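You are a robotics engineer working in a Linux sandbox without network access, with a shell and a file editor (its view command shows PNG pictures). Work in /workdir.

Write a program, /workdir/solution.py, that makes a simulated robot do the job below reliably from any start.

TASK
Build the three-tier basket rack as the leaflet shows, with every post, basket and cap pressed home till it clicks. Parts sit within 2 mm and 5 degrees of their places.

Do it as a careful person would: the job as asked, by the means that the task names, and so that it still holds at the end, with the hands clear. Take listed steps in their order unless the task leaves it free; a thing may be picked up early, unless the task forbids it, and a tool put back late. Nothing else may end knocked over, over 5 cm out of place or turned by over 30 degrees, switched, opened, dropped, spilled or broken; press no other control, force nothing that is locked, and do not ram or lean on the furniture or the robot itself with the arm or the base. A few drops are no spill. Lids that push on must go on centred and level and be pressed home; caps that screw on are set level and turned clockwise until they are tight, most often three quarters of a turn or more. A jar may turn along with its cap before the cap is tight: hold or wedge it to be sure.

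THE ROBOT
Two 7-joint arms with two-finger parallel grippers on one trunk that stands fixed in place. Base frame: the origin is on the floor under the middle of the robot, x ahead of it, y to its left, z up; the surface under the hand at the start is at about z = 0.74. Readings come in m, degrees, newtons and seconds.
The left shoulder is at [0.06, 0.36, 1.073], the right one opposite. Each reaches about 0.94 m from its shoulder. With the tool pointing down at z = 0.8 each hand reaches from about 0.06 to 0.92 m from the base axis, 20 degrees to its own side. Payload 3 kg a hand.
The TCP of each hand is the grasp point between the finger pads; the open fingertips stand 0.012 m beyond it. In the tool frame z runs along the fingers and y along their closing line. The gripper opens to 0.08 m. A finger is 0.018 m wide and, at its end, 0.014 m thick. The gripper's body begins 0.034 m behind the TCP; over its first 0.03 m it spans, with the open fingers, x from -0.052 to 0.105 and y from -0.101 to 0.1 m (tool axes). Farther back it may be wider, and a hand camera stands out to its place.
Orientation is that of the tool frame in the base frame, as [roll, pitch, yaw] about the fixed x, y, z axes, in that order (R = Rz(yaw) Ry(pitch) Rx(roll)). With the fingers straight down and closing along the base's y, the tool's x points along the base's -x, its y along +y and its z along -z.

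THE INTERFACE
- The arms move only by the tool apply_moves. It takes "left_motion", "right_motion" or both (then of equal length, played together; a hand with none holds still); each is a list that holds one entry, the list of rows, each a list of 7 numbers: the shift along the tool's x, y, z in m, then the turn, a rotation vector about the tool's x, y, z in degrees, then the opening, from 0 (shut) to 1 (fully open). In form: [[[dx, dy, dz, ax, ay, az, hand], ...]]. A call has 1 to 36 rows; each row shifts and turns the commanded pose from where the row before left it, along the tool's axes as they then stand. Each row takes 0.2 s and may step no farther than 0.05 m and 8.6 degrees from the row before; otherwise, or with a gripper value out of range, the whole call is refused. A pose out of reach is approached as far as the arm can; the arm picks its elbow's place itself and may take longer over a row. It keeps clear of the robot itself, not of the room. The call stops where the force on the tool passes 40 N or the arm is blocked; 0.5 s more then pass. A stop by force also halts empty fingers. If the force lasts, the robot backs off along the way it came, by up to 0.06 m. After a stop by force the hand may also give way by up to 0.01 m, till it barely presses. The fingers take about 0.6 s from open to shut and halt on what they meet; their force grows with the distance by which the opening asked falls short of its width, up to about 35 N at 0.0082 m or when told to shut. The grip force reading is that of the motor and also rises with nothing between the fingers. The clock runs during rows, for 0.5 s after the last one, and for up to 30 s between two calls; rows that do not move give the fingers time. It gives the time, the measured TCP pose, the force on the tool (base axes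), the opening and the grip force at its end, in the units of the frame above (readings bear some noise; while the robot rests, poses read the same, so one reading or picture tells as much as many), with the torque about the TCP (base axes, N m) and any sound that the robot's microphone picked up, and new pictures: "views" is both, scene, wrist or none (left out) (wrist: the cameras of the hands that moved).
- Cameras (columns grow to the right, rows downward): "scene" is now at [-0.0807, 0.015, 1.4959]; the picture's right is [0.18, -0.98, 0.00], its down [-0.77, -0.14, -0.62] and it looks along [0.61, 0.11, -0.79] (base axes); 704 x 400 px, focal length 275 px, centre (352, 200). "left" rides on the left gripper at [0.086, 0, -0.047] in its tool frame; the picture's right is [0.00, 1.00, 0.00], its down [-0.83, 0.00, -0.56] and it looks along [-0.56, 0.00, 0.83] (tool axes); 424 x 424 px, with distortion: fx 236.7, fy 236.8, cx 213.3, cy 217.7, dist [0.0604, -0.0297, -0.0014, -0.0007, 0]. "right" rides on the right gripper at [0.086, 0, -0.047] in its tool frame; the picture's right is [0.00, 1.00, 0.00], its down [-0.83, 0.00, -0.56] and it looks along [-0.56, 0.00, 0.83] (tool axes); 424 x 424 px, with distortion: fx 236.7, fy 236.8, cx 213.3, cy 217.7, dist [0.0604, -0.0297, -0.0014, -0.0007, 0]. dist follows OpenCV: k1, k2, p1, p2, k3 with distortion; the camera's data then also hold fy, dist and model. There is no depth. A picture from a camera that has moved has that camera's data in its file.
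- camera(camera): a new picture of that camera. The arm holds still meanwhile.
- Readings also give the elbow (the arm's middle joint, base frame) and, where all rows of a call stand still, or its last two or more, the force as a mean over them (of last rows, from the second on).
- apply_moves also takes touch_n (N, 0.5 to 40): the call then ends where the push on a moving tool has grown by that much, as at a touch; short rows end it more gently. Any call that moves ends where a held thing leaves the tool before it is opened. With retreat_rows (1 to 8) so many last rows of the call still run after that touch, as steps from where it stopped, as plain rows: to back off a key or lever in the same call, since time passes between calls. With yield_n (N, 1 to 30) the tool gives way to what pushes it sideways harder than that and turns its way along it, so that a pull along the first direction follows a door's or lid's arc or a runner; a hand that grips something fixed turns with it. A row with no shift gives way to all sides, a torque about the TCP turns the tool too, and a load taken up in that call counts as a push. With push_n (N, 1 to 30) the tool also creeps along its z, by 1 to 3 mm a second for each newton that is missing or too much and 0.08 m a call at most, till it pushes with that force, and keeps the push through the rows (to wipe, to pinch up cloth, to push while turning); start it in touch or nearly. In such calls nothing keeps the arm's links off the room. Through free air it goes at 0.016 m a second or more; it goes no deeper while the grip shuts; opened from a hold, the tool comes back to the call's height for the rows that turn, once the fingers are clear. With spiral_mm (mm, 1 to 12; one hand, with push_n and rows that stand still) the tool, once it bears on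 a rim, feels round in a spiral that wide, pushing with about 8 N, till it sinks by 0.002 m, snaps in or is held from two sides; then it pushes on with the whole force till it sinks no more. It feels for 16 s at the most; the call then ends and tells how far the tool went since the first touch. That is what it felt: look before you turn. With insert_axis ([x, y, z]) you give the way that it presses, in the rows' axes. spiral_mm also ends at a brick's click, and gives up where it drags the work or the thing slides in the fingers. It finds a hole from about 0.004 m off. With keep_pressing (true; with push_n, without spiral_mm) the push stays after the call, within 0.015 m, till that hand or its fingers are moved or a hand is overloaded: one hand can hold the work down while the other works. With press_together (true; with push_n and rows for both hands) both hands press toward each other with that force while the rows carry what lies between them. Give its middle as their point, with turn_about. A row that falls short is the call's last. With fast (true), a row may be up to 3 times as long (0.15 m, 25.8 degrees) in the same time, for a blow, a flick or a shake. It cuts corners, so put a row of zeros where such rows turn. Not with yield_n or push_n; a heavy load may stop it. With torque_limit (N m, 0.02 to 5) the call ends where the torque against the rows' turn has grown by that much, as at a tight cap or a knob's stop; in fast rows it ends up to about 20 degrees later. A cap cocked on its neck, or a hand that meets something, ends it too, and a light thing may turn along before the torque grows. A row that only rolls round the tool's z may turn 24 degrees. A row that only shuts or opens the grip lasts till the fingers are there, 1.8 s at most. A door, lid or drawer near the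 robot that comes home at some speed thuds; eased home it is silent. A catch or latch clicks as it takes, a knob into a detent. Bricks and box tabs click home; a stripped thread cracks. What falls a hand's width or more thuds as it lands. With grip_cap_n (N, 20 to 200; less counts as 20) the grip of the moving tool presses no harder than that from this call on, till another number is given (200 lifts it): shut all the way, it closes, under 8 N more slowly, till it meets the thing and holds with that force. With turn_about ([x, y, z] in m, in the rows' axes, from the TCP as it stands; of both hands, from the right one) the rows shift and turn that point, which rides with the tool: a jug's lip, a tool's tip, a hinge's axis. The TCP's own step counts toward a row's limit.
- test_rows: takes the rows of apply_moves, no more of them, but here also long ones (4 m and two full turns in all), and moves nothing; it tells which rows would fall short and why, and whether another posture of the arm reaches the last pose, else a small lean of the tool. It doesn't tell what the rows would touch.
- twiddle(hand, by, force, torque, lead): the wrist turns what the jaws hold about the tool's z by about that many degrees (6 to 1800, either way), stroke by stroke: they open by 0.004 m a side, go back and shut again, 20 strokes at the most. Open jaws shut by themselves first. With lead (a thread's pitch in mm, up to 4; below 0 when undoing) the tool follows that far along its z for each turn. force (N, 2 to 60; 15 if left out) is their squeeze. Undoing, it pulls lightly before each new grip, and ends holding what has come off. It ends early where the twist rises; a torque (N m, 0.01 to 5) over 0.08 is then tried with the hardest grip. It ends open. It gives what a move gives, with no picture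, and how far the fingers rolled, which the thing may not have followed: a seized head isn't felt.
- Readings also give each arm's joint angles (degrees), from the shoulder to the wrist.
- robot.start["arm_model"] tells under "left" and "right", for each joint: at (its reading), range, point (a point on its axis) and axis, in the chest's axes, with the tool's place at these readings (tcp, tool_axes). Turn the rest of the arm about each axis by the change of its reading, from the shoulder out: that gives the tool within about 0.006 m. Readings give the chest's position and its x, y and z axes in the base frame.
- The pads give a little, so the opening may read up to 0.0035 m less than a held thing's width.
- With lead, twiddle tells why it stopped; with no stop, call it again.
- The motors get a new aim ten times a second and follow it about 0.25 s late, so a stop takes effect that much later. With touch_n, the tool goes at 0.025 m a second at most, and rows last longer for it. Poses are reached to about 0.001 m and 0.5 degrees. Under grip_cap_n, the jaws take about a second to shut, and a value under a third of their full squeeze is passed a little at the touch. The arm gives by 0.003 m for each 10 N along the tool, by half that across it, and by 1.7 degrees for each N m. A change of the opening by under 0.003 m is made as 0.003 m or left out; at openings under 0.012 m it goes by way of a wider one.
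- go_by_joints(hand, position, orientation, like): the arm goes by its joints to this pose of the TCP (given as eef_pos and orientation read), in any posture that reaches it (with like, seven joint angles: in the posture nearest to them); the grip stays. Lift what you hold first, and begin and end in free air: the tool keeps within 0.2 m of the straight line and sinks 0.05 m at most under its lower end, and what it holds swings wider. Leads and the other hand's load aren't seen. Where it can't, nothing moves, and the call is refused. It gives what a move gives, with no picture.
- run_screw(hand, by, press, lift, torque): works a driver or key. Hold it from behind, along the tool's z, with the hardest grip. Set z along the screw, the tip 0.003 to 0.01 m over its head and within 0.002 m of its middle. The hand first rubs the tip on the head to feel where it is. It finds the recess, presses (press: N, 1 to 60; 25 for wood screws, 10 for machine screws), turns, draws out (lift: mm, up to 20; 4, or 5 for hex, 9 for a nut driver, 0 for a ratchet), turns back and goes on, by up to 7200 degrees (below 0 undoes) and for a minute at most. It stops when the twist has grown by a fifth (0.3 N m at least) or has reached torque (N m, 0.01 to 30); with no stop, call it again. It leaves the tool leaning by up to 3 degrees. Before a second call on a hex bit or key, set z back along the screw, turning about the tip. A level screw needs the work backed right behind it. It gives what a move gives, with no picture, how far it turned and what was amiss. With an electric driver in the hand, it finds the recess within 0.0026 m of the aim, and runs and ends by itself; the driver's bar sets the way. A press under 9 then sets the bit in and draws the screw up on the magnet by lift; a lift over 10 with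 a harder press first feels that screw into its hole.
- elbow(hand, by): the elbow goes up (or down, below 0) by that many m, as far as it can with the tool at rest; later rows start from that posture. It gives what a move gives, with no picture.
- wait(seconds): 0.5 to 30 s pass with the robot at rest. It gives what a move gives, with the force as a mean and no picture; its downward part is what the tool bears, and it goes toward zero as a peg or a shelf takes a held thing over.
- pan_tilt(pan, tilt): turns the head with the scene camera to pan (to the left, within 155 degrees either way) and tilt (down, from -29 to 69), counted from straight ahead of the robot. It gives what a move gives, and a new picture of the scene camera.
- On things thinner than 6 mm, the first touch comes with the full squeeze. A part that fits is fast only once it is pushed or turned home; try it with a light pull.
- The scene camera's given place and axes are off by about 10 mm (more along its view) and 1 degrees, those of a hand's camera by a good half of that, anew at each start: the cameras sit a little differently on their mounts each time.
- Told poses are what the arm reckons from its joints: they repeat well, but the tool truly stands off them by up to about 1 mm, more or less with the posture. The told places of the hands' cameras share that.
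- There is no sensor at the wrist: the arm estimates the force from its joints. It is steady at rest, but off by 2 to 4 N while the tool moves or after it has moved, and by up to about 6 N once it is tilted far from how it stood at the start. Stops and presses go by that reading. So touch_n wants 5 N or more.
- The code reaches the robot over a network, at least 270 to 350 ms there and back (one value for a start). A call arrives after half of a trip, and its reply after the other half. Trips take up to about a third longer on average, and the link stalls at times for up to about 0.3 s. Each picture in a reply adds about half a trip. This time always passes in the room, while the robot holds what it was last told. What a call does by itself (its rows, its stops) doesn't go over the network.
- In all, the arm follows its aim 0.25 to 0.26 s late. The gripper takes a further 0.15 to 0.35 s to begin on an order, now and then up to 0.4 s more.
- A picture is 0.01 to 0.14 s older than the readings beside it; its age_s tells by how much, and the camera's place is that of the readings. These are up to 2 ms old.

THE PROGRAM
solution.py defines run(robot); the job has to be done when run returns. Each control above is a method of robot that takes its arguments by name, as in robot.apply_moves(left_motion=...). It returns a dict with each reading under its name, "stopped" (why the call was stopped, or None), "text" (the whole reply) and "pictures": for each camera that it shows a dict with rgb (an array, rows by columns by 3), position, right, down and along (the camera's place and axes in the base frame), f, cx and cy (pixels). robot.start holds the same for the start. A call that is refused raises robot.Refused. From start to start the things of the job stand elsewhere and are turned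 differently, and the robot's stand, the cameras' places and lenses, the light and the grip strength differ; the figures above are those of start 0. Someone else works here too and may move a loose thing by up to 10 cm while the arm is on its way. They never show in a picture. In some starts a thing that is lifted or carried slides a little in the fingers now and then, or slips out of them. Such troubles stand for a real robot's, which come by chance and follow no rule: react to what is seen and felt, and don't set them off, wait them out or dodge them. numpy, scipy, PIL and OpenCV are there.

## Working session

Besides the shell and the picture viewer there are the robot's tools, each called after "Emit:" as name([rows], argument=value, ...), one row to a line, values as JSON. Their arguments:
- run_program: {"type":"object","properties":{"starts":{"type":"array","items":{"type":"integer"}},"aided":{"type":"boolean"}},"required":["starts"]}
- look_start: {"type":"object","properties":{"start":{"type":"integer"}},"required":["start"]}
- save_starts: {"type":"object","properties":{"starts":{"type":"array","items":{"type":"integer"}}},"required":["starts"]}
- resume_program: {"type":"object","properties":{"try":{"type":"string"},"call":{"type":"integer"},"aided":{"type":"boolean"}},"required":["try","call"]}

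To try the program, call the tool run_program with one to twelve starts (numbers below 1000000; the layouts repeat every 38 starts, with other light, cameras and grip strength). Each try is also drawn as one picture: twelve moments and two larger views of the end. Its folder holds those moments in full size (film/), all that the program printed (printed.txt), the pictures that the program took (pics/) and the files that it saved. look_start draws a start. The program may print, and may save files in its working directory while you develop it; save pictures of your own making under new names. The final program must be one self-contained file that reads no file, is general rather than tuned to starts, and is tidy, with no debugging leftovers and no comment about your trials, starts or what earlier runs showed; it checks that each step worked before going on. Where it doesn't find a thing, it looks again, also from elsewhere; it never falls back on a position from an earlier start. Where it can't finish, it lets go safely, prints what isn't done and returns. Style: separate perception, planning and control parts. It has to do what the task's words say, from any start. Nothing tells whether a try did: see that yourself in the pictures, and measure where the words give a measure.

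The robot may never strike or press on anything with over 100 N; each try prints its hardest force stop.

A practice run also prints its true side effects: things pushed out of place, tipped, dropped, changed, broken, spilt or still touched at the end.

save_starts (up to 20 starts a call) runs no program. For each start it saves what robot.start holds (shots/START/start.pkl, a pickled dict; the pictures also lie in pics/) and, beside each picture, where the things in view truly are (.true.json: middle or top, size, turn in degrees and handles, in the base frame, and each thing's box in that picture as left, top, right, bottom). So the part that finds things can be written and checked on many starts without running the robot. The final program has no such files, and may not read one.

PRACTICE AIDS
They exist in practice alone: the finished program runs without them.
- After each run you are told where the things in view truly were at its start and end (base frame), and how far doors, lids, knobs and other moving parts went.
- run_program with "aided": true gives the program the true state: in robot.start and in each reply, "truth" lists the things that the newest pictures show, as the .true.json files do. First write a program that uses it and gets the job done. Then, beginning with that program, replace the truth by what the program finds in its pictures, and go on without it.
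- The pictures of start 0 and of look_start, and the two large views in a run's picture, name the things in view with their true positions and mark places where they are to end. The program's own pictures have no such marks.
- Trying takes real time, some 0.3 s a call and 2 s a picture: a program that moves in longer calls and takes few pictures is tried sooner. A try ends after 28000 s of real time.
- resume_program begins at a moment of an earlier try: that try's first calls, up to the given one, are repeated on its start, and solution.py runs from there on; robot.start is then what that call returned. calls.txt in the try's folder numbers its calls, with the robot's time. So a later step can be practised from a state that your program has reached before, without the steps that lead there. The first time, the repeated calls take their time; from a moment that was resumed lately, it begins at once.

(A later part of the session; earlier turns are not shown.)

```bash
cd /workdir/dev; cat src/20_reach.py src/21_room.py src/22_plans.py
```

```text
# ======================================================================================
# Planning
# ======================================================================================

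SHORTEST_STRETCH, LONGEST_STRETCH = 0.185, 0.705
EASY_STRETCH = 0.23             # nearer to the shoulder than this, the elbow has to swing aside
WORK_WIDTH = 0.55               # the hands stay this near the middle between the boards
HOVER = 0.07                    # how far short of a grasp the last look is taken
PEEK_HEIGHT = 0.05              # at this height over its home a basket's floor clears the posts
CAP_ROOM = 0.09                 # a cap nearer than this to the rack is hard to pick up
SETTING_LEANS = (-20, 42)       # how far the tool can lean with its fingers at the table

# Where the tool's point is put: below a post's top, and above the other parts' own frames.
POST_GRIP, CAP_GRIP, STEM_GRIP, DIVIDER_GRIP, RIM_GRIP = 0.012, 0.0235, 0.004, 0.040, 0.0425
WIDTHS = {'post': 0.0162, 'cap': 0.0205, 'stem': 0.0132, 'divider': 0.0015, 'rim': 0.014}
STANDARD_HOLDS = {kind: inverse(tool_pose(height * UP)) for kind, height in
                  (('post', POST_LENGTH - POST_GRIP), ('cap', CAP_GRIP), ('divider', DIVIDER_GRIP))}


def wrist_middle(arm, pose):
    """The tool yaw at which the wrist's last joint is in the middle of its range."""
    x, y = pose[:2, 3] - SHOULDERS[arm][:2]
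    return np.degrees(np.arctan2(y, x)) - 45 * SIDES[arm]


def wrist_angles(arm, pose):
    """Yaw, lean and roll, with the yaw counted the way round that the wrist can turn."""
    angles = tool_angles(pose)
    middle = wrist_middle(arm, pose) if np.hypot(*angles[1:]) < 60 else 0.0
    angles[0] = middle + wrap(angles[0] - middle)
    return angles


def stretch(arm, pose):
    """The distance from the shoulder to the wrist."""
    along = pose[:3, 2]
    wrist = pose[:3, 3] - 0.207 * along - SHOULDERS[arm]
    return np.linalg.norm(wrist - 0.088 * unit(wrist - along * (wrist @ along)))


def elbow_swing(arm, pose, elbow):
    """How far the elbow stands outward of the upright plane through shoulder and wrist."""
    wrist = transform(pose, (0, 0, -0.207)) - SHOULDERS[arm]
    return SIDES[arm] * unit(np.cross(UP, wrist)) @ (elbow - SHOULDERS[arm])


def reach_margin(arm, pose):
    """How much farther the arm could go at this pose; negative where it cannot get there."""
    distance = stretch(arm, pose)
    spare_turn = 150 - abs(wrap(tool_angles(pose)[0] - wrist_middle(arm, pose)))
    return min(LONGEST_STRETCH - distance, distance - SHORTEST_STRETCH, spare_turn * 0.003)


def within_reach(arm, pose, *reached):
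    """The pose, moved level toward or away from the shoulder as far as the arm demands.

    The arm is taken to manage whatever stretch it has at the poses in `reached`.
    """
    known = [stretch(arm, other) for other in reached]
    shortest, longest = min([EASY_STRETCH, *known]) - 0.002, max([LONGEST_STRETCH, *known]) + 0.002
    for _ in range(4):
        distance = stretch(arm, pose)
        excess = distance - np.clip(distance, shortest, longest)
        pose = shifted(pose, excess * unit((SHOULDERS[arm] - pose[:3, 3]) * [1, 1, 0]))
    return pose


def hand_boxes(opening):
    """The hand as boxes in the tool frame, (low, high); the two finger ends come first."""
    half = opening / 2
    return np.array([((-0.009, half, -0.012), (0.009, half + 0.014, FINGERTIP)),
                     ((-0.009, -half - 0.014, -0.012), (0.009, -half, FINGERTIP)),
                     ((-0.011, half + 0.004, -0.034), (0.011, half + 0.026, -0.014)),
                     ((-0.011, -half - 0.026, -0.034), (0.011, -half - 0.004, -0.014)),
                     ((-0.035, -0.102, -0.11), (0.035, 0.102, -0.034)),
                     ((-0.052, -0.05, -0.11), (0.105, 0.05, -0.034)),
                     ((-0.06, -0.06, -0.26), (0.06, 0.06, -0.11))])


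def box_distance(boxes, tool, points, ample=0.03):
    """The least distance between the points and boxes that ride on the tool; negative inside."""
    local = tool[:3, :3].T @ (points - tool[:3, 3]).T
    low, high = boxes.transpose(1, 2, 0)[..., None]
    local = local[:, ((local > low.min(1) - ample) & (local < high.max(1) + ample)).all(0)]
    beyond = np.maximum(low - local[:, None], local[:, None] - high)
    distance = np.sqrt((np.maximum(beyond, 0) ** 2).sum(0)) + np.minimum(beyond.max(0), 0)
    return distance.min(initial=ample)


def clearance(arm, tool, opening, points, load=None):
    """The room left around the hand, its load and the forearm."""
    boxes = hand_boxes(opening)
    if load is not None:
        boxes = np.vstack([boxes, [[load.points().min(0), load.points().max(0)]]])
    wrist = transform(tool, (0, 0, -0.207))
    toward_elbow = unit(unit(SHOULDERS[arm] - wrist) + 0.2 * UP)
    forearm = wrist + np.outer((0.088, 0.17, 0.25), toward_elbow)
    high = points[points[:, 2] > wrist[2] - 0.12]
    return min(box_distance(boxes, tool, points),
               np.linalg.norm(high[:, None] - forearm, axis=2).min(initial=1.0) - 0.07)


def height_over_ground(world, tool, boxes):
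    corners = transform(tool, np.vstack([box(low, high) for low, high in boxes]))
    return (corners[:, 2] - world.ground(corners, 0.003)).min()


def pose_cost(world, arm, tool, opening, points, least_room=0.003):
    """How cramped and strained the arm is at a pose; infinite where it cannot be."""
    reach = reach_margin(arm, tool)
    aside = transform(tool, [(0, 0, 0), (0, 0, -0.2)])[:, 1] - world.middle[1]
    if reach < 0 or np.abs(aside).max() > WORK_WIDTH \
            or height_over_ground(world, tool, hand_boxes(opening)[2:]) < 0.003:
        return np.inf
    room = clearance(arm, tool, opening, points)
    if room < least_room:
        return np.inf
    across = max(0.0, -SIDES[arm] * aside[0])
    folded = stretch(arm, shifted(tool, 0.03 * UP)) < EASY_STRETCH
    return (2 * (1 - ramp(room, 0, 0.02)) ** 2 + 1 - ramp(reach, 0, 0.05) + 16 * folded
            + 3 * across + (np.inf if across > 0.23 else 10 * max(0.0, across - 0.15)))


def tool_path(arm, start, goal, step=0.042, turn=7.5, pivot=(0, 0, 0)):
    """Evenly spaced poses up to the goal, along which the pivot goes straight."""
    ends = [wrist_angles(arm, pose) for pose in (start, goal)]
    points = [transform(pose, pivot) for pose in (start, goal)]
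    sweep = np.linalg.norm(ends[1] - ends[0])
    length = np.linalg.norm(points[1] - points[0]) + np.radians(sweep) * np.linalg.norm(pivot)
    count = max(1, int(np.ceil(length / step)), int(np.ceil(sweep / turn)))
    poses = [tool_pose(points[0] + u * (points[1] - points[0]), *(ends[0] + u * (ends[1] - ends[0])))
             @ frame(-np.asarray(pivot)) for u in np.arange(1, count + 1) / count]
    return [within_reach(arm, pose, start, goal) for pose in poses]


def plan_route(world, arm, start, goal, opening, load, pivot):
    """Up, across and down: the waypoints of the lowest crossing that passes over everything."""
    hang = 0.02 if load is None else max(0.02, load.points()[:, 2].max())
    points = world.obstacles() if world.boards else np.zeros((0, 3))
    routes = []
    for height in np.arange(world.table + (0.115 if world.boards else 0.2) + hang, world.table + 0.43, 0.02):
        ends = [within_reach(arm, at_height(pose, max(height, pose[2, 3])), pose) for pose in (start, goal)]
        room = min(clearance(arm, pose, opening, points, load)
                   for pose in ends[:1] + tool_path(arm, *ends, 0.04, 15, pivot))
        routes.append((room, ends))
        if room > 0.025:
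            break
    ends = max(routes, key=lambda route: route[0])[1]
    waypoints = [start, *ends, goal]
    return [pose for before, pose in zip(waypoints, waypoints[1:])
            if not np.allclose(before, pose, atol=1e-5)] or [goal]


@dataclass
class Grasp:
    """A way to take a part, and what can be done with the part when it is held so."""
    tool: np.ndarray
    opening: float
    width: float
    purpose: str                                        # 'fit', 'hand over' or 'set down'
    cost: float
    arm: str = None


def turned_tools(part, leans, rolls=(0,), turn=0):
    """Tool orientations, at the origin, whose fingers close across the axis of a post or cap."""
    axis = part.pose[:3, 2]
    if abs(axis[2]) > 0.95:
        yaws, rolls = np.arange(-180, 180, 15), (0,)
    else:
        yaws = np.degrees(np.arctan2(axis[1], axis[0])) + turn + np.array([0, 180])
    return [(tool_pose((0, 0, 0), yaw, lean, roll), wrap(yaw), lean)
            for yaw in yaws for lean in leans for roll in rolls]


def pads_on(world, tool, point, opening):
    """The tool with the middle of its pads on the point, or as near as the ground allows."""
    tool = shifted(tool, point) @ frame((0, 0, -0.003))
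    return shifted(tool, max(0.0, 0.002 - height_over_ground(world, tool, hand_boxes(opening)[:2])) * UP)


def righting_lean(axis_in_tool):
    """The tool's lean that stands a held part's axis upright, or upside down if that is nearer."""
    return wrap(np.degrees(np.arctan2(-axis_in_tool[0], axis_in_tool[2])), 180)


def post_grasps(world, part):
    if tilt_of(part.pose) < 15:
        top = transform(part.pose, (POST_LENGTH - POST_GRIP) * UP)
        return [Grasp(shifted(tool, top), 0.036, WIDTHS['post'], 'fit', abs(yaw) / 90)
                for tool, yaw, _ in turned_tools(part, [0])]
    grasps = []
    for tool, _, lean in turned_tools(part, (0, 15, 30)):
        top_is_free = tool[:3, 0] @ part.pose[:3, 2] < 0 and lean == 0
        grasps.append(Grasp(pads_on(world, tool, transform(part.pose, 0.028 * UP), 0.032), 0.032, WIDTHS['post'],
                            'hand over' if top_is_free else 'set down', 0 if top_is_free else 4 + lean / 15))
    return grasps


def cap_grasps(world, part):
    tilt, axis, grasps = tilt_of(part.pose), part.pose[:3, 2], []
    if tilt < 15:
        for tool, yaw, lean in turned_tools(part, (0, 15, 30, 42, -10, -18)):
            tool = shifted(tool, transform(part.pose, CAP_GRIP * UP))
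            grasps.append(Grasp(tool, 0.036, WIDTHS['cap'], 'fit' if lean == 0 else 'set down',
                                abs(yaw) / 180 + (lean != 0) * 3 + abs(lean) / 15))
        return grasps
    for tool, _, lean in turned_tools(part, (-18, -9, 0, 10, 20, 30, 40), (0, 8, -8)):
        seen_from_tool = tool[:3, :3].T @ axis
        needed = righting_lean(seen_from_tool)
        left_over = abs(needed - np.clip(needed, *SETTING_LEANS))
        wrong_way_up = (seen_from_tool[2] > 0) != (tilt > 110)
        cost = (9 if wrong_way_up else left_over / 10) + abs(lean) / 60 + 4 * (tilt > 110) \
            + abs(tool_angles(tool)[2]) / 4
        grasps.append(Grasp(pads_on(world, tool, transform(part.pose, 0.016 * UP), 0.036),
                            0.036, WIDTHS['cap'], 'set down', cost))
    if tilt < 110:
        grasps += [Grasp(pads_on(world, tool, part.middle, 0.04), 0.04, 0.0225, 'set down', 14)
                   for tool, _, _ in turned_tools(part, (0, 20, -15), turn=90)]
    else:
        for tool, yaw, _ in turned_tools(part, (0, 180 - tilt) if tilt < 165 else (0,)):
            if tool[:3, 2] @ axis > 0.96:
                tool = shifted(tool, part.pose[:3, 3]) @ frame((0, 0, -STEM_GRIP))
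                grasps.append(Grasp(tool, 0.030, WIDTHS['stem'], 'hand over', abs(yaw) / 180))
    return grasps


def divider_grasps(world, part):
    top = transform(part.pose, DIVIDER_GRIP * UP)
    return [Grasp(tool_pose(top, yaw), 0.022, WIDTHS['divider'], 'fit', abs(wrap(yaw + 60 * np.sign(top[1]))) / 180)
            for yaw in yaw_of(part.pose) + np.array([0, 180])]


def basket_grasps(world, part):
    """Near the middle of a long side: deep over its sloping wall or, in a cramped place, by its rim."""
    grasps = []
    for wall, yaw, along in itertools.product((1, -1), (0, 180), (0, 0.012, -0.012)):
        for lean in (0, 10, -10, 20, -20):
            by_rim = tool_pose((along, wall * RIM_MIDDLE, RIM_GRIP + abs(lean) * 5e-5), yaw, lean)
            by_wall = frame((along, wall * WALL_MIDDLE[0], WALL_MIDDLE[1]), (-wall * np.radians(WALL_SLOPE), 0, 0)) \
                @ tool_pose((0, 0, 0), yaw, lean)
            cost = abs(lean) / 12 + abs(along) * 30
            grasps += [Grasp(part.pose @ by_wall, 0.036, WIDTHS['rim'], 'fit', cost),
                       Grasp(part.pose @ by_rim, 0.032, WIDTHS['rim'], 'fit', cost + 3)]
    return grasps


def rate_grasps(world, part, arms, without=()):
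    """The possible grasps of a part by these arms, the best first."""
    choices = {'post': post_grasps, 'cap': cap_grasps, 'divider': divider_grasps}.get(part.kind, basket_grasps)
    points, own, rated = world.obstacles([part, *without]), part.points(), []
    points = points[np.abs(points - part.middle).max(1) < 0.45]
    for grasp, arm in itertools.product(choices(world, part), arms):
        cost = pose_cost(world, arm, grasp.tool, grasp.opening, points)
        if np.isfinite(cost) and box_distance(hand_boxes(grasp.opening)[4:], grasp.tool, own) > 0.005:
            rated.append(replace(grasp, cost=grasp.cost + cost, arm=arm))
    return sorted(rated, key=lambda grasp: grasp.cost)


def basket_placing(arm, held, target):
    """The tool pose that puts a held basket on the target, either way round, and its cost."""
    tools = [target @ level_frame((0, 0, 0), turn) @ inverse(held) for turn in (0, 180)]
    reach, tool = max(((min(reach_margin(arm, tool), reach_margin(arm, shifted(tool, 0.05 * UP))), tool)
                       for tool in tools), key=lambda item: item[0])
    return tool, 2 * (1 - ramp(reach, 0, 0.06)) if reach > 0 else np.inf


def plan_basket_grasp(world, part, target, without=()):
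    """The best grasp from which the basket can also be put on the target, or None."""
    rated = [(grasp.cost + basket_placing(grasp.arm, inverse(grasp.tool) @ part.pose, target)[1], grasp)
             for grasp in rate_grasps(world, part, SIDES, without)]
    cost, grasp = min(rated, key=lambda item: item[0], default=(np.inf, None))
    return grasp if np.isfinite(cost) else None


def footprint_distance(pose, points):
    """The level distance of points from a basket's outline."""
    beyond = np.abs(transform(inverse(pose), points)[..., :2]) - BASKET_HALF
    return np.linalg.norm(np.maximum(beyond, 0), axis=-1)


def plan_rack_place(world):
    """A place between the boards where both arms reach the rack and have room beside it."""
    middle = world.middle
    tall = np.vstack([part.points() for part in world.parts('post') + world.parts('divider')] + [world.scenery])
    baskets = np.vstack([part.points() for part in world.parts('pink') + world.parts('yellow')] + [world.scenery])
    caps = np.array([part.middle for part in world.parts('cap')]).reshape(-1, 3)
    hemmed_in = np.array([not rate_grasps(world, cap, SIDES) for cap in world.parts('cap')])
    outline_points = np.pad(box(-BASKET_HALF, BASKET_HALF), ((0, 0), (0, 1)))
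    choices = []
    for x, y in itertools.product(np.arange(max(0.35, world.front_edge + 0.105), 0.78, 0.015),
                                  middle[1] + np.arange(-0.04, 0.041, 0.01)):
        pose = level_frame((x, y, world.table + FOOT_HEIGHT), 90)
        tops = [tool_pose(socket + 0.28 * UP) for socket in transform(pose, SOCKETS)]
        reach = np.array([[reach_margin(arm, top) for arm in SIDES] for top in tops])
        to_caps, to_baskets = footprint_distance(pose, caps), footprint_distance(pose, baskets).min(initial=1.0)
        cost = (40 * np.maximum(0.03 - reach.max(1), 0).sum() + 0.3 * (reach < 0).sum()
                + 100 * max(0.0, world.board_depth(transform(pose, outline_points)).max() + 0.015)
                + 40 * max(0.0, 0.09 - footprint_distance(pose, tall).min(initial=1.0))
                + 100 * max(0.0, 0.03 - to_baskets) + 100 * (to_baskets < 0.012)
                + 0.7 * (to_caps < CAP_ROOM).sum() + 200 * np.maximum(0.06 - to_caps, 0) @ hemmed_in
                + 5 * abs(y - middle[1]) + abs(x - 0.5) + 20 * max(0.0, 0.42 - x))
        choices.append((cost, pose))
    log('site cost', min(choice[0] for choice in choices))  #DBG
    return min(choices, key=lambda choice: choice[0])[1]


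def plan_fitting(world, arm, kind, held, place):
    """The tool pose at which a held part is home, with the camera over the basket: (cost, pose)."""
    seat = world.seat(kind, place)
    inward = -20 * np.sign(seat[1, 3] - world.rack[1, 3])
    choices = []
    for turn in (0, 180) if kind == 'divider' else np.arange(0, 360, 10):
        tool = seat @ level_frame((0, 0, 0), turn) @ inverse(held)
        reach = min(reach_margin(arm, tool), reach_margin(arm, shifted(tool, 0.04 * UP)))
        cost = abs(wrap(tool_angles(tool)[0] - inward)) / 90 + 1 - ramp(reach, 0, 0.03)
        choices.append((cost if reach > 0 else np.inf, tool))
    return min(choices, key=lambda choice: choice[0])


def best_place(world, arm, kind, held):
    """The open socket or slot that this arm should fill next, and its cost: own side first."""
    choices = [(np.inf, None)]
    for place in world.open_places(kind):
        x, y = world.seat(kind, place)[:2, 3] - world.rack[:2, 3]
        cost = plan_fitting(world, arm, kind, held, place)[0]
        own_side = y * SIDES[arm] > 0
        choices.append((0.1 * cost - x if own_side else cost + 5 + x, place))
    return min(choices, key=lambda choice: choice[0])


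def needs_inspection(part):
    return not part.inspected and part.kind in ('cap', 'divider')


def plan_inspection(world, part):
    """An arm and its tool poses: one facing a divider, or two that see a cap unhidden."""
    if part.kind == 'divider':
        arm = max(SIDES, key=lambda arm: SIDES[arm] * part.middle[1])
        return arm, [tool_pose(part.pose[:3, 3] + 0.125 * UP, wrap(yaw_of(part.pose) + 90, 180))]
    points = world.obstacles([part])
    points = points[np.abs(points - part.middle).max(1) < 0.45]
    choices = []
    for arm, yaw, (ahead, above) in itertools.product(SIDES, np.arange(-180, 180, 20),
                                                      ((0.02, 0.09), (0.02, 0.13), (-0.04, 0.13), (0.07, 0.13))):
        tool = tool_pose(part.middle, yaw) @ frame((ahead, 0, -above))
        cost = pose_cost(world, arm, tool, 0.06, points, least_room=0.01)
        if np.isfinite(cost):
            camera = transform(tool, CAMERA_PLACE)
            sight_line = part.middle + np.outer(np.linspace(-0.12, 1, 20), camera - part.middle)
            hidden = 1 - ramp(cKDTree(points).query(sight_line)[0].min(), 0.01, 0.025)
            floor_behind = sight_line[0, 0] - 0.02 < world.front_edge
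            choices.append((cost + 3 * hidden + 2 * floor_behind + 8 * above + abs(yaw) / 300
                            + 10 * abs(ahead - 0.02), arm, yaw, tool))
    pairs = [(first[0] + second[0], first[1], [first[3], second[3]])
             for first, second in itertools.combinations(choices, 2)
             if first[1] == second[1] and 55 < abs(wrap(first[2] - second[2])) < 125]
    return min(pairs, key=lambda pair: pair[0])[1:] if pairs else None


def plan_setting_down(world, arm, load):
    """A tool pose that stands the load on a clear, flat spot from where it can be fitted."""
    points = world.obstacles()
    rack = world.rack if world.tiers else world.site
    next_arms = fitting_arms(world, load.kind) or list(SIDES)
    spots = plane_grid(MAP_LOW, MAP_HIGH, 0.015, world.table).reshape(-1, 3)
    depth = world.board_depth(spots)
    flat = cv2.erode(world.bare.astype(np.uint8), np.ones((17, 17)))
    spots = spots[((depth > 0.025) | ((depth < -0.02) & (map_values(flat, spots) > 0.99)))
                  & (spots[:, 0] > world.front_edge + 0.045) & (spots[:, 0] < world.back_edge - 0.03)
                  & (footprint_distance(rack, spots) > CAP_ROOM + 0.02)
                  & (np.abs(spots[:, 1] - world.middle[1]) < WORK_WIDTH - 0.02)]
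    room = cKDTree(points[:, :2]).query(spots[:, :2])[0]
    spots, room = spots[room > 0.03], room[room > 0.03]
    reach = np.array([min(reach_margin(arm, tool), max(reach_margin(other, tool) for other in next_arms))
                      for tool in map(tool_pose, spots + 0.05 * UP)])
    costs = (3 * (1 - ramp(room, 0.03, 0.09)) + 3 * (1 - ramp(reach, 0, 0.1))
             + 2 * (1 - ramp(spots[:, 0] - world.front_edge, 0.045, 0.1))
             + 2 * (1 - ramp(footprint_distance(rack, spots), CAP_ROOM, 0.2))
             + 3 * np.linalg.norm(spots - rack[:3, 3], axis=1))
    axis = load.pose[:3, 2]
    stays_lying = abs(axis[1]) > 0.5 or (load.kind != 'cap' and abs(axis[2]) < 0.3)
    lean = 0.0 if stays_lying else np.clip(righting_lean(axis), *SETTING_LEANS)
    choices = []
    for tried, number in enumerate(np.argsort(costs + 100 * (reach < 0))[:200]):
        if tried >= 25 and np.isfinite(min(choice[0] for choice in choices)):
            break
        for yaw in np.arange(-180, 180, 30):
            tool = tool_pose((0, 0, 0), yaw, lean)
            body = transform(tool, np.vstack(load.bodies()))
            tool = shifted(tool, np.r_[spots[number, :2] - body[:, :2].mean(0),
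                                       world.ground(spots[number]) - body[:, 2].min()])
            cost = pose_cost(world, arm, tool, 0.036, points, least_room=0.008)
            choices.append((cost + costs[number] + abs(wrap(yaw + 45 * SIDES[arm])) / 180, tool))
    cost, tool = min(choices, key=lambda choice: choice[0], default=(np.inf, None))
    return tool if np.isfinite(cost) else None


def plan_hand_over(world, giver, load):
    """Tool poses of both hands, with the top of the giver's load pointing at the other hand."""
    side = SIDES[giver]
    taker = tool_pose((0.5, -0.02 * side, world.table + 0.41), -90 * side, 90)
    part = taker @ STANDARD_HOLDS[load.kind]
    tools = [part @ level_frame((0, 0, 0), turn) @ inverse(load.pose) for turn in np.arange(0, 360, 2)]
    return max(tools, key=lambda tool: tool[2, 0] - tool[2, 2]), taker


def fitting_arms(world, kind):
    """The arms that reach an open place for this kind of part; both, if its turn has not come."""
    if kind != world.next_kind() or kind in COLOURS:
        return list(SIDES)
    return [arm for arm in SIDES if np.isfinite(best_place(world, arm, kind, STANDARD_HOLDS[kind])[0])]


def plan_grasp(world, part):
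    """The grasp that brings a part nearest to being fitted, or None."""
    if part.kind in COLOURS:
        return plan_basket_grasp(world, part, world.next_tier())
    grasps = rate_grasps(world, part, SIDES)
    if part.kind == world.next_kind():
        costs = {arm: best_place(world, arm, part.kind, STANDARD_HOLDS[part.kind])[0] for arm in SIDES}
        grasps = [replace(grasp, cost=grasp.cost + min(10, costs[grasp.arm] if grasp.purpose == 'fit' else 10))
                  for grasp in grasps]
    return min(grasps, key=lambda grasp: grasp.cost, default=None)


def follow_grasp(world, part, planned):
    """The grasp nearest to the planned one for the part's renewed pose; None if that is far off."""
    choices = [(*difference(grasp.tool, planned.tool), grasp) for grasp in rate_grasps(world, part, [planned.arm])]
    return min((choice for choice in choices if choice[0] < 0.025 and choice[1] < 12),
               key=lambda choice: choice[0] + 0.002 * choice[1], default=[None])[-1]


def choose_part(world, kind):
    """The loose part to take next: an easy one, but first those that are in the way of later steps."""
    parts = world.parts(kind)
    if kind in COLOURS:
        return next(iter(parts), None)
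    ahead = [plan_basket_grasp(world, basket, world.next_tier(), parts) for basket in world.parts('pink')]

    def cost(part):
        grasp = plan_grasp(world, part)
        aloofness = sum(8 * min(0.3, np.linalg.norm(part.middle - later.tool[:3, 3])) for later in ahead if later)
        aloofness += 50 * min(0.15, footprint_distance(world.rack, part.middle)) * (world.tiers == 1)
        return (grasp.cost if grasp else 50) + aloofness - 2 * part.inspected

    return min(parts, key=cost, default=None)


def caps_in_the_way(world):
    """The caps that will be hard to get at once the rack has grown beside them."""
    rack = world.rack if world.tiers else world.site
    return [cap for cap in world.parts('cap') if footprint_distance(rack, cap.middle) < CAP_ROOM]


def between_the_pads(load):
    """A gripped post's or cap's pose in the tool frame, once the flat pads have lined it up."""
    axis = load.pose[:3, 2]
    return centred(load.kind, load.middle * [1, 0, 1], unit(axis * [1, abs(axis[1]) > 0.7, 1]))


def refit(world, load, place, tool):
    """The tool pose nearest to the given one at which the load is home."""
    seat = world.seat(load.kind, place)
    turn = yaw_of(inverse(seat) @ tool @ load.pose)
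    if load.kind == 'divider':
        turn -= wrap(turn, 180)
    return seat @ level_frame((0, 0, 0), turn) @ inverse(load.pose)


def likeliest_offset(misses):
    """Where to feel for a socket next, from where it was seen, after these offsets have missed it."""
    grid = plane_grid((-0.006, -0.006), (0.006, 0.006), 0.0002)
    belief = (1 + (np.linalg.norm(grid, axis=2) / 0.0018) ** 2) ** -3
    for miss in misses:
        belief *= 0.05 + ramp(np.linalg.norm(grid[..., :2] - miss, axis=2), 0.0005, 0.001)
    return grid.reshape(-1, 3)[blur(belief, 2.5).argmax()]


def off_slot(world, slot, pose):
    """How far to the side of its slots the worse end of a divider is."""
    ends = transform(inverse(world.seat('divider', slot)) @ pose, [(0.055, 0, 0.025), (-0.055, 0, 0.025)])
    return np.abs(ends[:, 1]).max()


def peeking_pose(home, load):
    """Above a basket's home and to the side, so that the camera also sees the floor below."""
    return shifted(home, PEEK_HEIGHT * UP + 0.125 * unit(home[:3, :3] @ (load.pose[:3, 3] * [0, 1, 0])) * [1, 1, 0])


def plan_pressing(world, arms):
    """The first arm that can press on the top basket's floor, and its tool pose at the touch."""
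    point = transform(world.rack, (FLOOR_HALF_THICKNESS + FINGERTIP) * UP)
    tool = tool_pose(point, wrap(yaw_of(world.rack) + 90, 180))
    return next((arm for arm in arms if reach_margin(arm, shifted(tool, 0.05 * UP)) > 0.02),
                max(arms, key=lambda arm: reach_margin(arm, tool))), tool


def rack_overviews(world, tool):
    """Poses higher up and to the sides, from which to look for a rack that has gone out of sight."""
    height = min(tool[2, 3] + 0.1, world.table + 0.42)
    return [shifted(at_height(tool, height), shift) for shift in ((0, 0, 0), (-0.08, 0.1, 0), (-0.08, -0.1, 0))]


def parking_pose(world, arm):
    y = world.middle[1] + 0.46 * SIDES[arm] if world.boards else 0.4 * SIDES[arm]
    return tool_pose((0.42, y, world.table + 0.38))


def easy_joints(arm, pose):
    """Rough joint angles, with the elbow straight up, for a pose like the parking pose."""
    x, y = pose[:2, 3] - SHOULDERS[arm][:2]
    inward = -SIDES[arm] * np.degrees(np.arctan2(y, x))
    return [inward, -35.0, 0.0, 144.0, 0.0, 70.0, inward]


def opening_view(world, arm, attempt):
    """A tool pose that overlooks one side of the table; each attempt takes another."""
    x, y = ((0.52, 0.2), (0.36, 0.28), (0.6, 0.42))[attempt % 3]
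    return tool_pose((x, y * SIDES[arm], world.table + 0.38))


def work_area(world, views):
    """The point between the two dividers' places, or None if nothing was found to go by."""
    if world.boards:
        return world.middle[:2]
    found = [rough_basket(views, colour, world.table) for colour in COLOURS[1:]]
    found = [pose[:2, 3] for pose in found if pose is not None]
    if not found:
        return None
    x, y = np.mean(found, 0)
    return np.array([x - 0.21, y if len(found) == 2 else y - 0.3 * np.sign(y)])


def survey_views(world, arm, area, attempt):
    """Tool poses high over one side of the work area, a little different at each attempt."""
    offset = (0.03, 0.0, -0.03)[attempt % 3]
    return [tool_pose((max(0.3, area[0] + x + offset), area[1] + (y + offset) * SIDES[arm], world.table + 0.38), 0, lean)
            for x, y, lean in ((-0.04, 0.47, 10), (0.15, 0.4, 0), (-0.06, 0.28, 10), (-0.04, 0.08, 10), (0.15, 0.12, 0))]


def calibration_views(arm, basket):
    """Tool poses that look at a basket from different sides."""
    return [within_reach(arm, tool_pose(basket[:3, 3], yaw * SIDES[arm], lean) @ frame((0, 0, -0.17)))
            for yaw, lean in ((40, 15), (0, 0), (-45, 25), (-90, 0), (-120, 25), (-165, 10))]
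```

```bash
cd /workdir/dev; cat src/10_view.py src/30_arm.py
```

```text
# ======================================================================================
# Perception: pictures
# ======================================================================================

def ramp(values, low, high):
    return np.clip((values - low) / (high - low), 0, 1)


def blur(image, sigma):
    return cv2.GaussianBlur(image, (0, 0), sigma)


def finger_corners(gap, side):
    """Corners of the two convex pieces of a finger, its end and its strut, in the tool frame."""
    end = box((-0.010, gap / 2, -0.010), (0.010, gap / 2 + 0.015, FINGERTIP))
    strut = np.vstack([box((-0.010, gap / 2 + 0.001, -0.010), (0.010, gap / 2 + 0.017, -0.006)),
                       box((-0.012, gap / 2 + 0.004, -0.046), (0.012, gap / 2 + 0.028, -0.024))])
    return [piece * [1, side, 1] for piece in (end, strut)]


class View:
    """A picture of a hand camera, placed with the arm's current estimate of its mount."""

    def __init__(self, picture, arm):
        self.arm, self.tool, self.gap = arm, arm.pose.copy(), arm.gap
        self.number = next(PICTURES)  #DBG
        self.rgb = np.asarray(picture['rgb'], np.float32)
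        axes = np.column_stack([picture['right'], picture['down'], picture['along']])
        self.told = frame(picture['position'], Rotation.from_matrix(axes).as_rotvec())
        self.focal = np.array([picture['f'], picture.get('fy', picture['f'])], float)
        self.centre = np.array([picture['cx'], picture['cy']], float)
        self.distortion = np.array(picture.get('dist', np.zeros(5)), float)
        red, green, blue = np.moveaxis(self.rgb, 2, 0)
        self.light = (red + green + blue) / 3
        total = 3 * self.light + 40
        self.warmth, self.rosiness = (red - blue) / total, (red - 2 * green + blue) / total
        self.unglared = 1 - 0.65 * ramp(self.light, 165, 235)
        self.colour = np.dstack([self.warmth, self.rosiness, 0.25 * np.log(self.light + 15)])
        self.find_wood_and_grey()
        self.update()

    def find_wood_and_grey(self):
        """Soft masks of bare wood and of colourless things, with the wood as the white balance."""
        woody = (np.abs(self.warmth - 0.22) < 0.09) & (np.abs(self.rosiness) < 0.05)
        warmth, rosiness, light = (np.median(image[woody]) if woody.sum() > 2000 else usual for
                                   image, usual in ((self.warmth, 0.2), (self.rosiness, 0), (self.light, 110)))
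        cooler = warmth - self.warmth
        neutral = 1 - ramp(np.abs(self.rosiness - rosiness), 0.04, 0.10)
        self.wood = neutral * (1 - ramp(np.abs(cooler), 0.08, 0.13))
        self.grey = neutral * ramp(cooler, 0.03, 0.16) * (1 - ramp(cooler, 0.28, 0.36))
        self.pale = self.grey * ramp(self.light / light, 0.55, 1.0)

    def update(self):
        """Takes over the arm's estimate of the camera mount, and masks the fingers."""
        self.camera = self.told @ frame(self.arm.mount[:3], self.arm.mount[3:])
        self.position = self.camera[:3, 3]
        pieces = [transform(self.tool, piece) for side in (1, -1)
                  for piece in finger_corners(self.gap, side)]
        margin = 3 if self.arm.mount.any() else 31
        self.clear = 1 - cv2.dilate(self.silhouette(*pieces), np.ones((margin, margin)))

    def past(self, load):
        """This view without what a held part hides."""
        if load is None:
            return self
        view = copy.copy(self)
        hidden = self.silhouette(*(transform(self.tool, body) for body in load.bodies()))
        view.clear = self.clear * (1 - cv2.dilate(hidden, np.ones((5, 5))))
        return view

    def project(self, points, camera=None):
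        camera = self.camera if camera is None else camera
        local = (np.asarray(points, float) - camera[:3, 3]) @ camera[:3, :3]
        depth = np.maximum(local[..., 2], 1e-4)
        x, y = local[..., 0] / depth, local[..., 1] / depth
        k1, k2, p1, p2, _ = self.distortion
        r2 = np.minimum(x * x + y * y, 2.5)
        radial, inside = 1 + k1 * r2 + k2 * r2 * r2, r2 < 2.5
        u = x * radial + inside * (2 * p1 * x * y + p2 * (r2 + 2 * x * x))
        v = y * radial + inside * (p1 * (r2 + 2 * y * y) + 2 * p2 * x * y)
        return np.clip(np.stack([u, v], -1) * self.focal + self.centre, -5000, 5000)

    def rays(self, pixels):
        matrix = np.array([[self.focal[0], 0, self.centre[0]], [0, self.focal[1], self.centre[1]],
                           [0, 0, 1]])
        flat = cv2.undistortPoints(np.asarray(pixels, float).reshape(-1, 1, 2), matrix,
                                   self.distortion).reshape(-1, 2)
        return unit(np.column_stack([flat, np.ones(len(flat))]) @ self.camera[:3, :3].T)

    def on_plane(self, pixels, z):
        rays = self.rays(pixels)
        return self.position + rays * ((z - self.position[2]) / np.minimum(rays[:, 2:], -0.05))

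    def sample(self, image, points):
        """The image's values where the points appear; zero outside the picture."""
        return sample_pixels(image, self.project(points))

    def sees(self, points):
        return self.sample(self.clear, points) > 0.99

    def silhouette(self, *bodies):
        """The picture mask of convex bodies, each given by its corners."""
        mask = np.zeros(self.light.shape, np.uint8)
        for corners in bodies:
            hull = cv2.convexHull(np.round(self.project(corners) * 16).astype(np.int32))
            cv2.fillConvexPoly(mask, hull, 1, shift=4)
        return mask.astype(np.float32)

    def tint(self, colour):
        """An image that is high on a basket of this colour, and low on what shows through its holes."""
        hue = {'blue': -self.warmth, 'pink': self.rosiness, 'yellow': -self.rosiness}[colour] / self.unglared
        return hue * np.minimum((self.light + 10) / (blur(self.light, 6) + 10), 1)

    def coloured(self, colour):
        warmth, rosiness = blur(self.warmth / self.unglared, 0.8), blur(self.rosiness / self.unglared, 0.8)
        if colour == 'blue':
            return warmth < -0.13
        if colour == 'pink':
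            return (rosiness > 0.09) & (rosiness > 0.62 * warmth)
        return (rosiness < -0.09) & (warmth > 0.2)


def sample_pixels(image, pixels):
    flat = np.asarray(pixels, np.float32).reshape(-1, 2)
    padded = np.pad(flat, ((0, -len(flat) % 256), (0, 0))).reshape(-1, 256, 2)
    values = cv2.remap(image, padded, None, cv2.INTER_LINEAR, borderValue=0)
    values = values.reshape(-1, *image.shape[2:])[:len(flat)]
    return values.reshape(*np.shape(pixels)[:-1], *image.shape[2:])


def plane_grid(low, high, step, z=0.0):
    """Points of a level grid, indexed [x, y]."""
    xs, ys = (np.arange(a, b + step / 2, step) for a, b in zip(low, high))
    return np.stack(np.meshgrid(xs, ys, [z], indexing='ij'), -1)[:, :, 0]


def peaks(score, spacing, threshold):
    """Indices of the local maxima, the highest first."""
    found = np.argwhere((score == ndimage.maximum_filter(score, spacing)) & (score > threshold))
    return found[np.argsort(-score[tuple(found.T)])]


# ======================================================================================
# Control: one arm
# ======================================================================================

class Trouble(Exception):
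    """A step did not work out as planned."""


class Missing(Trouble):
    """A thing is not where it was thought to be, so the table has to be looked at again."""


class Arm:
    """Turns target poses into rows, and keeps track of the pose that was last commanded."""

    MAX_ROWS = 36

    def __init__(self, robot, name):
        self.robot, self.name, self.side = robot, name, SIDES[name]
        self.mount = np.zeros(6)
        self.load = None                                # the held part, posed in the tool frame
        self.held_gap = 0.0
        self.taken_at = None                            # the tool's pose when it gripped that part
        self.clicks = 0
        self.read(robot.start)
        self.aim = self.pose.copy()
        self.opening = min(self.gap, FULL_GAP)

    def read(self, reply):
        self.pose = frame(reply[self.name + '_eef_pos'])
        angles = reply[self.name + '_orientation']
        self.pose[:3, :3] = Rotation.from_euler('xyz', angles, degrees=True).as_matrix()
        self.gap = reply[self.name + '_finger_gap']
        self.joints, self.elbow = reply[self.name + '_joint angles'], reply[self.name + '_elbow']
        self.stopped = reply['stopped']
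        self.clicks += 'snap' in str(reply.get('heard'))
        global CLOCK; CLOCK = reply['clock']  #DBG
        self.force = reply[self.name + '_ft_force']  #DBG
        if reply.get('heard'): log('   heard', reply['heard'])  #DBG
        if self.stopped and 'as much as was asked' not in self.stopped: log('   STOP', self.stopped, fmt(self.pose), self.gap)  #DBG
        extra = [l for l in reply['text'].split('\n') if l and not l.startswith(('clock', 'left', 'right', 'chest', 'head', 'stopped', 'heard', 'truth'))]  #DBG
        if extra and reply['clock'] > 0: log('   TEXT', str(extra)[:300])  #DBG

    def look(self):
        return View(self.robot.camera(camera=self.name)['pictures'][self.name], self)

    def send(self, poses, **options):
        """Plays one row for each pose. False if the robot stopped it."""
        rows = []
        for before, after in zip([self.aim, *poses], poses):
            move = inverse(before) @ after
            rotvec = Rotation.from_matrix(move[:3, :3]).as_rotvec(degrees=True)
            rows.append([*move[:3, 3], *rotvec, self.opening / FULL_GAP])
        for part in np.array_split(np.array(rows), -(-len(rows) // self.MAX_ROWS)):
            self.read(self.robot.apply_moves(**{self.name + '_motion': [part.tolist()]}, **options))
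            if self.stopped:
                break
        self.aim = (self.pose if self.stopped else poses[-1]).copy()
        if self.load and self.gap < self.held_gap - min(0.008, 0.6 * self.held_gap):
            kind, self.load = self.load.kind, None
            raise Missing(f'the {name_of(kind)} slipped out of the fingers')
        return not self.stopped

    def move(self, *goals, step=0.042, pivot=(0, 0, 0)):
        """Goes through the goals in free air, in stages where the hand turns far."""
        poses = [pose for start, goal in zip([self.aim, *goals], goals)
                 for pose in tool_path(self.name, start, goal, step, pivot=pivot)]
        turns = np.cumsum([difference(*pair)[1] for pair in zip([self.aim, *poses], poses)])
        stages = np.floor(turns * np.ceil(turns[-1] / 80) / (turns[-1] + 1e-6))
        for stage in np.unique(stages):
            rows = [pose for pose, number in zip(poses, stages) if number == stage]
            if not self.send(rows + rows[-1:]):
                raise Trouble(f'the {self.name} arm met something on its way')
            if len(poses) > 8:
                self.raise_elbow()
        distance, angle = difference(self.aim, self.pose)
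        if distance > 0.002 or angle > 1: log('   off', round(distance * 1e3, 1), round(angle, 1), fmt(self.aim), self.joints)  #DBG
        if distance > 0.001 or angle > 0.6:
            self.aim = self.pose.copy()
        if distance > 0.008 or angle > 4:
            raise Trouble(f'the {self.name} arm fell short of its goal')

    def raise_elbow(self):
        """Brings back an elbow that has swung aside, where it could meet the wall."""
        for _ in range(3):
            swing = elbow_swing(self.name, self.pose, self.elbow)
            if -0.12 < swing < 0.05 or stretch(self.name, self.pose) < 0.26:
                return
            self.read(self.robot.elbow(hand=self.name, by=0.2))
            log('   elbow', self.name, round(swing, 2), '->', round(elbow_swing(self.name, self.pose, self.elbow), 2))  #DBG
            if abs(elbow_swing(self.name, self.pose, self.elbow) - swing) < 0.01:
                return

    def untwist(self):
        """Takes up the easy posture again if the upper arm has turned over."""
        if max(abs(self.joints[0]), abs(self.joints[2])) > 100:
            log('   untwist', self.name, self.joints)  #DBG
            angles = Rotation.from_matrix(self.aim[:3, :3]).as_euler('xyz', degrees=True)
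            with contextlib.suppress(self.robot.Refused):
                self.read(self.robot.go_by_joints(hand=self.name, position=self.aim[:3, 3].tolist(),
                                                  orientation=angles.tolist(), like=easy_joints(self.name, self.aim)))
            self.aim = self.pose.copy()

    def approach(self, goal, pivot=(0, 0, 0)):
        """Comes down onto the goal, making up on the way for what the arm trails its aim by."""
        self.move(shifted(goal, 0.008 * UP), step=0.02, pivot=pivot)
        self.aim = self.pose.copy()
        self.move(goal, step=0.004, pivot=pivot)

    def feel(self, goal, force, step=0.0015):
        """Goes straight to the goal until the push has grown by the force. True at such a touch."""
        start = self.aim
        if self.send(tool_path(self.name, start, goal, step), touch_n=force):
            return False
        way = unit(goal[:3, 3] - start[:3, 3])
        self.aim = shifted(start, way * (way @ (self.pose[:3, 3] - start[:3, 3])))
        return True

    def push_down(self, depth, force, step=0.0015):
        return self.feel(shifted(self.aim, -depth * UP), force, step)

    def press_till_click(self, depth, forces):
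        """Pushes down with one force after the other. True once a click was heard."""
        clicks = self.clicks
        for force in forces:
            if self.clicks == clicks:
                self.push_down(depth, force, step=0.002)
                log('   press', force, fmt(self.pose), self.gap)  #DBG
        return self.clicks > clicks

    def rise(self, height, step=0.02):
        self.move(shifted(self.aim, height * UP), step=step)

    def circle(self, radius, sink=0.001):
        """Rubs lightly round a widening spiral, so that a held part can drop into its seat."""
        centre = shifted(self.aim, -sink * UP)
        self.send([shifted(centre, radius * min(1, 1.2 * u) * np.array([np.cos(a), np.sin(a), 0]))
                   for u, a in zip(np.linspace(0, 1, 31), np.linspace(0, 6 * np.pi, 31))] + [centre])

    def rock_down(self, z, force):
        """Lowers a held plate to the height z, turning it to and fro so that it finds its way."""
        start, rows = self.aim, np.arange(max(6, int((self.aim[2, 3] - z) / 0.0005)))[::-1]
        if not self.send([at_height(start, z + 0.0005 * row) @ frame(rotvec=np.radians(2) * np.sin(row * np.pi / 3) * UP)
                          for row in rows], touch_n=force):
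            self.send([at_height(start, self.aim[2, 3])])

    def wait(self, seconds):
        self.read(self.robot.wait(seconds=seconds))

    def set_opening(self, opening):
        self.opening = opening
        self.send([self.aim] * 3)

    def grip(self, part, width):
        """Shuts the fingers on a part of this width. True if they hold it."""
        self.set_opening(0.0)
        log('   grip', part.kind, self.gap, self.force)  #DBG
        if not max(width - 0.005, 0.0003) < self.gap < width + 0.004:
            return False
        self.load, self.held_gap = Part(part.kind, inverse(self.pose) @ part.pose), self.gap
        self.taken_at = self.pose.copy()
        return True

    def release(self):
        """Opens the fingers, and returns the part that they held."""
        part, self.load = Part(self.load.kind, self.pose @ self.load.pose), None
        self.set_opening(self.held_gap + 0.018)
        return part
```

```bash
cd /workdir; ls; ls tries 2>/dev/null | tail -5; for d in $(ls -d tries/0[2-3]*); do s=$(grep -h "slipped" $d/printed.txt 2>/dev/null | tr '\n' ';'); n=$(grep -c . $d/calls.txt); echo "$d $n $s"; done | awk '$2>150' | cut -c1-170
```

```text
dev
pics
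runs
shots
solution.py
start0ls: cannot access 'tries/0[2-3]*': No such file or directory
```

```bash
cd /workdir/dev; cat /tmp/litter.py; cat lit.py; cat data.py; cat /tmp/a.py; cat capset.py
```

```text
import json
def run(robot):
    b=Builder(robot); w=b.world; b.survey(); rng=np.random.default_rng(int(w.middle[0]*1e4))
    b.fetch('blue') if False else None
    todo=['post','post','post','cap','cap','divider','divider','post']
    for n,kind in enumerate(todo):
        try:
            parts=[p for p in w.parts(kind)]; part=parts[rng.integers(len(parts))]
            w.site=w.parts('blue')[0].pose; w.rack=w.site
            if needs_inspection(part): b.inspect(part)
            if not rate_grasps(w,part,SIDES) or tilt_of(part.pose)>15: continue
            arm,_=b.pick_up(part); s=arm.side
            if n in (2,4,6) and rng.random()<.7:
                B=[q for q in w.loose if q.kind in COLOURS and s*(q.middle[1]-w.middle[1])>-.1 and q.middle[0]<.8]; p=B[rng.integers(len(B))].middle[:2] if B else w.middle[:2]
            else: p=w.middle[:2]+[rng.uniform(-.03,.12),s*rng.uniform(.1,.42)]
            d=unit([rng.uniform(-.5,.5),-s,0]); g=tool_pose(np.r_[p,w.table+rng.uniform(.21,.3)]-.1*d,rng.uniform(-30,30))
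            b.travel(arm,within_reach(arm.name,g)); arm.load=None; arm.opening=.04
            arm.send([shifted(arm.aim,d*.035*i) for i in range(1,6)]); log('DROP',kind,p.round(3))
        except Trouble as t: print(t); b.get_clear()
    w.site=w.rack=None
    T={}
    look=Arm.look
    def look2(self):
        r=self.robot.camera(camera=self.name)
        for t in r.get('truth',[]):
            if any(k in t['name'] for k in('post','cap','divider','basket')): T[(t['name'],*t['centre'][:2])]=t
        return View(r['pictures'][self.name],self)
    Arm.look=look2
    b.survey(); json.dump(list(T.values()),open('truth.json','w'))
    for a in b.arms.values(): b.park(a)
    dump('state', [], world=plain(b.world), surveyed=False, arms={n: (a.mount, plain(a.load), a.held_gap, a.aim, a.opening) for n, a in b.arms.items()})
from data import *
RUNS=[os.path.basename(d) for d in sorted(glob.glob('/workdir/runs/033*'))]
def litter(run):
    E=events(run,'survey'); return E[0],E[-1],json.load(open(f'/workdir/runs/{run}/truth.json'))
def crop(im,w,scale=2):
    a=((w.middle[:2]+[-.16,-.6]-MAP_LOW)/MAP_STEP).astype(int); im=im[a[0]:a[0]+175,a[1]:a[1]+400]
    return cv2.resize(np.ascontiguousarray(im[::-1,::-1]),None,fx=scale,fy=scale)
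def cell(p): q=np.round((np.asarray(p)[:2]-MAP_LOW)/MAP_STEP).astype(int); return (int(q[1]),int(q[0]))
import sys,pickle,json,glob,os,time
sys.path.insert(0,'/workdir/dev')
from sol import *
from PIL import Image
np.set_printoptions(precision=4,suppress=True,linewidth=170)
class FakeArm:
    def __init__(s,name): s.name=name; s.mount=np.zeros(6); s.side=SIDES[name]; s.load=None
CT=frame((.086,0,-.047),Rotation.from_matrix(np.column_stack([[0,1,0],[-0.8261,0,-0.5635],[-0.5635,0,0.8261]])).as_rotvec())
def picview(f,arm,gap=.08):
    d=json.load(open(f[:-4]+'.json')); d['rgb']=np.array(Image.open(f).convert('RGB'))
    told=frame(d['position'],Rotation.from_matrix(np.column_stack([d['right'],d['down'],d['along']])).as_rotvec())
    arm.pose=told@inverse(CT); arm.gap=gap; v=View(d,arm); v.file=f; return v
def truth(s): return json.load(open(f'/workdir/shots/{s%38}/pics/000_scene.true.json'))['things']
STARTS=[6,11,23,4,7,13,16,22,28,31,34]
def load(s,calibrated=True):
    arms={n:FakeArm(n) for n in SIDES}; out=[]
    if calibrated and os.path.exists(f'/tmp/mount{s}.pkl'):
        m=pickle.load(open(f'/tmp/mount{s}.pkl','rb'))
        for n in arms: arms[n].mount=m[n]
    d=glob.glob(f'/workdir/runs/01[78]_start{s}')[0]
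    files=sorted(f for f in glob.glob(d+'/pics/*.png') if 'scene' not in f)
    if os.path.exists(d+'/views.pkl'): tags=[x[0] for x in pickle.load(open(d+'/views.pkl','rb'))]
    else: tags=[l.split()[2] for l in open(d+'/printed.txt') if l.startswith('SHOT')]
    for f,t in zip(files,['start']*2+tags):
        v=picview(f,arms['left' if 'left' in f else 'right']); v.tag=t; out.append(v)
    return arms,out
def true_basket(s,c):
    t=[t for t in truth(s) if t['name'].endswith(c+' basket')][0]
    return level_frame((*t['centre'][:2],.751),t['yaw']),t['tilt']
def show(ims,path='/tmp/m1.png',cols=4):
    ims=[np.clip(i,0,255).astype(np.uint8) for i in ims]; ims=[np.dstack([i]*3) if i.ndim==2 else i for i in ims]
    h=max(i.shape[0] for i in ims); w=max(i.shape[1] for i in ims)
    ims=[np.pad(i,((0,h-i.shape[0]),(0,w-i.shape[1]),(0,0))) for i in ims]
    while len(ims)%cols: ims.append(np.zeros_like(ims[0]))
    Image.fromarray(np.vstack([np.hstack(ims[i:i+cols]) for i in range(0,len(ims),cols)])).save(path)
def unplain(x):
    if isinstance(x,list): return [unplain(i) for i in x]
    if isinstance(x,tuple) and len(x)==2 and x[0] in('World','Part'): return {'World':World,'Part':Part}[x[0]](**{k:unplain(v) for k,v in x[1].items()})
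    return x
class Event:
    def __init__(s,run,files,clock,tag,views,data):
        s.run,s.files,s.clock,s.tag,s.raw=run,files,clock,tag,views; s.__dict__.update({k:unplain(v) for k,v in data.items()})
    @property
    def views(s):
        out=[]
        for n,name,mount,tool,gap in s.raw:
            a=FakeArm(name); a.mount=mount; a.pose=tool; a.gap=gap; a.load=s.tag=='load' or None; f=s.files[n]
            d=json.load(open(f[:-4]+'.json')); d['rgb']=np.array(Image.open(f).convert('RGB')); v=View(d,a); v.file=f; out.append(v)
        return out
def events(run,tag=None):
    d='/workdir/runs/'+run; files=sorted((f for f in glob.glob(d+'/pics/*.png') if 'scene' not in f),key=lambda f:(int(os.path.basename(f).split('_')[0]),f)); f=open(d+'/events.pkl','rb'); out=[]
    while True:
        try: e=pickle.load(f)
        except EOFError: return out
        if tag in(None,e[1]): out.append(Event(run,files,*e))
def overlay(v,kind,pose,scale=2,crop=None,colour=(255,0,0)):
    im=cv2.resize(v.rgb.astype(np.uint8),None,fx=scale,fy=scale,interpolation=cv2.INTER_CUBIC)
    if pose is not None:
        pts=np.vstack([HOLES,SOCKETS]) if kind in COLOURS else outline(v,kind,pose)[0]
        for p in v.project(transform(pose,pts)) if len(pts) else []: cv2.circle(im,tuple(np.round((p+.5)*scale-.5).astype(int)),1 if kind in COLOURS or scale>2 else 0,colour,-1)
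        if crop:
            c=np.clip(np.round(v.project(transform(pose,MIDDLES.get(kind,np.zeros(3))))).astype(int),crop,424-crop); im=im[(c[1]-crop)*scale:(c[1]+crop)*scale,(c[0]-crop)*scale:(c[0]+crop)*scale]
    return im
def ring_overlay(im,v,rack,scale):
    for s in SOCKETS:
        for p in v.project(transform(rack,rings([(.0078,0)],24)+s)): cv2.circle(im,tuple(np.round((p+.5)*scale-.5).astype(int)),0 if scale<4 else 1,(0,255,0),-1)
    return im
from capset import *
import sol
from multiprocessing import Pool
S=capset()
def one(i):
    L=[]; sol.log=lambda *a:L.append(a); e=S[i]; p=sight_loose(e.world,e.part,e.views); F=L[-1][1]
    up=max([q for q,t,z in F if t<10],default=0); ot=max([q for q,t,z in F if t>=10],default=0)
    return i,p,float(up),float(ot)
R=Pool(2).map(one,range(len(S))); pickle.dump(R,open('/tmp/capR.pkl','wb'))
odd=[r for r in R if r[2]-r[3]<.15 or r[1] is None]; print(len(R),len(odd),'upright q pct',np.percentile([r[2] for r in R if r[2]-r[3]>=.15],[0,10,50]).round(2))
ims=[]
for i,p,up,ot in odd:
    e=S[i]; q=p if p is not None else e.part.pose; t=np.vstack([cv2.resize(overlay(v,'cap',q,3,26,colour=(255,0,0) if p is not None else (0,0,255)),(130,130)) for v in e.views]).copy()
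    cv2.putText(t,'%d %s'%(i,'-' if p is None else round(tilt_of(p))),(2,12),0,.45,(255,255,255),1); cv2.putText(t,'%.2f %.2f'%(up,ot),(2,142),0,.45,(255,255,255),1); ims.append(t)
show(ims,cols=13)
from data import *
def capset(pats=('023','024','032','033')):
    out=[]
    for d in sorted(x for p in pats for x in glob.glob(f'/workdir/runs/{p}*')):
        run=os.path.basename(d); E=events(run); w=None
        for e in E:
            if e.tag in('state','survey') and e.world.boards: w=e.world
            if e.tag=='locate' and e.part.kind=='cap' and not e.part.inspected: e.world=w; out.append(e)
    return out
```

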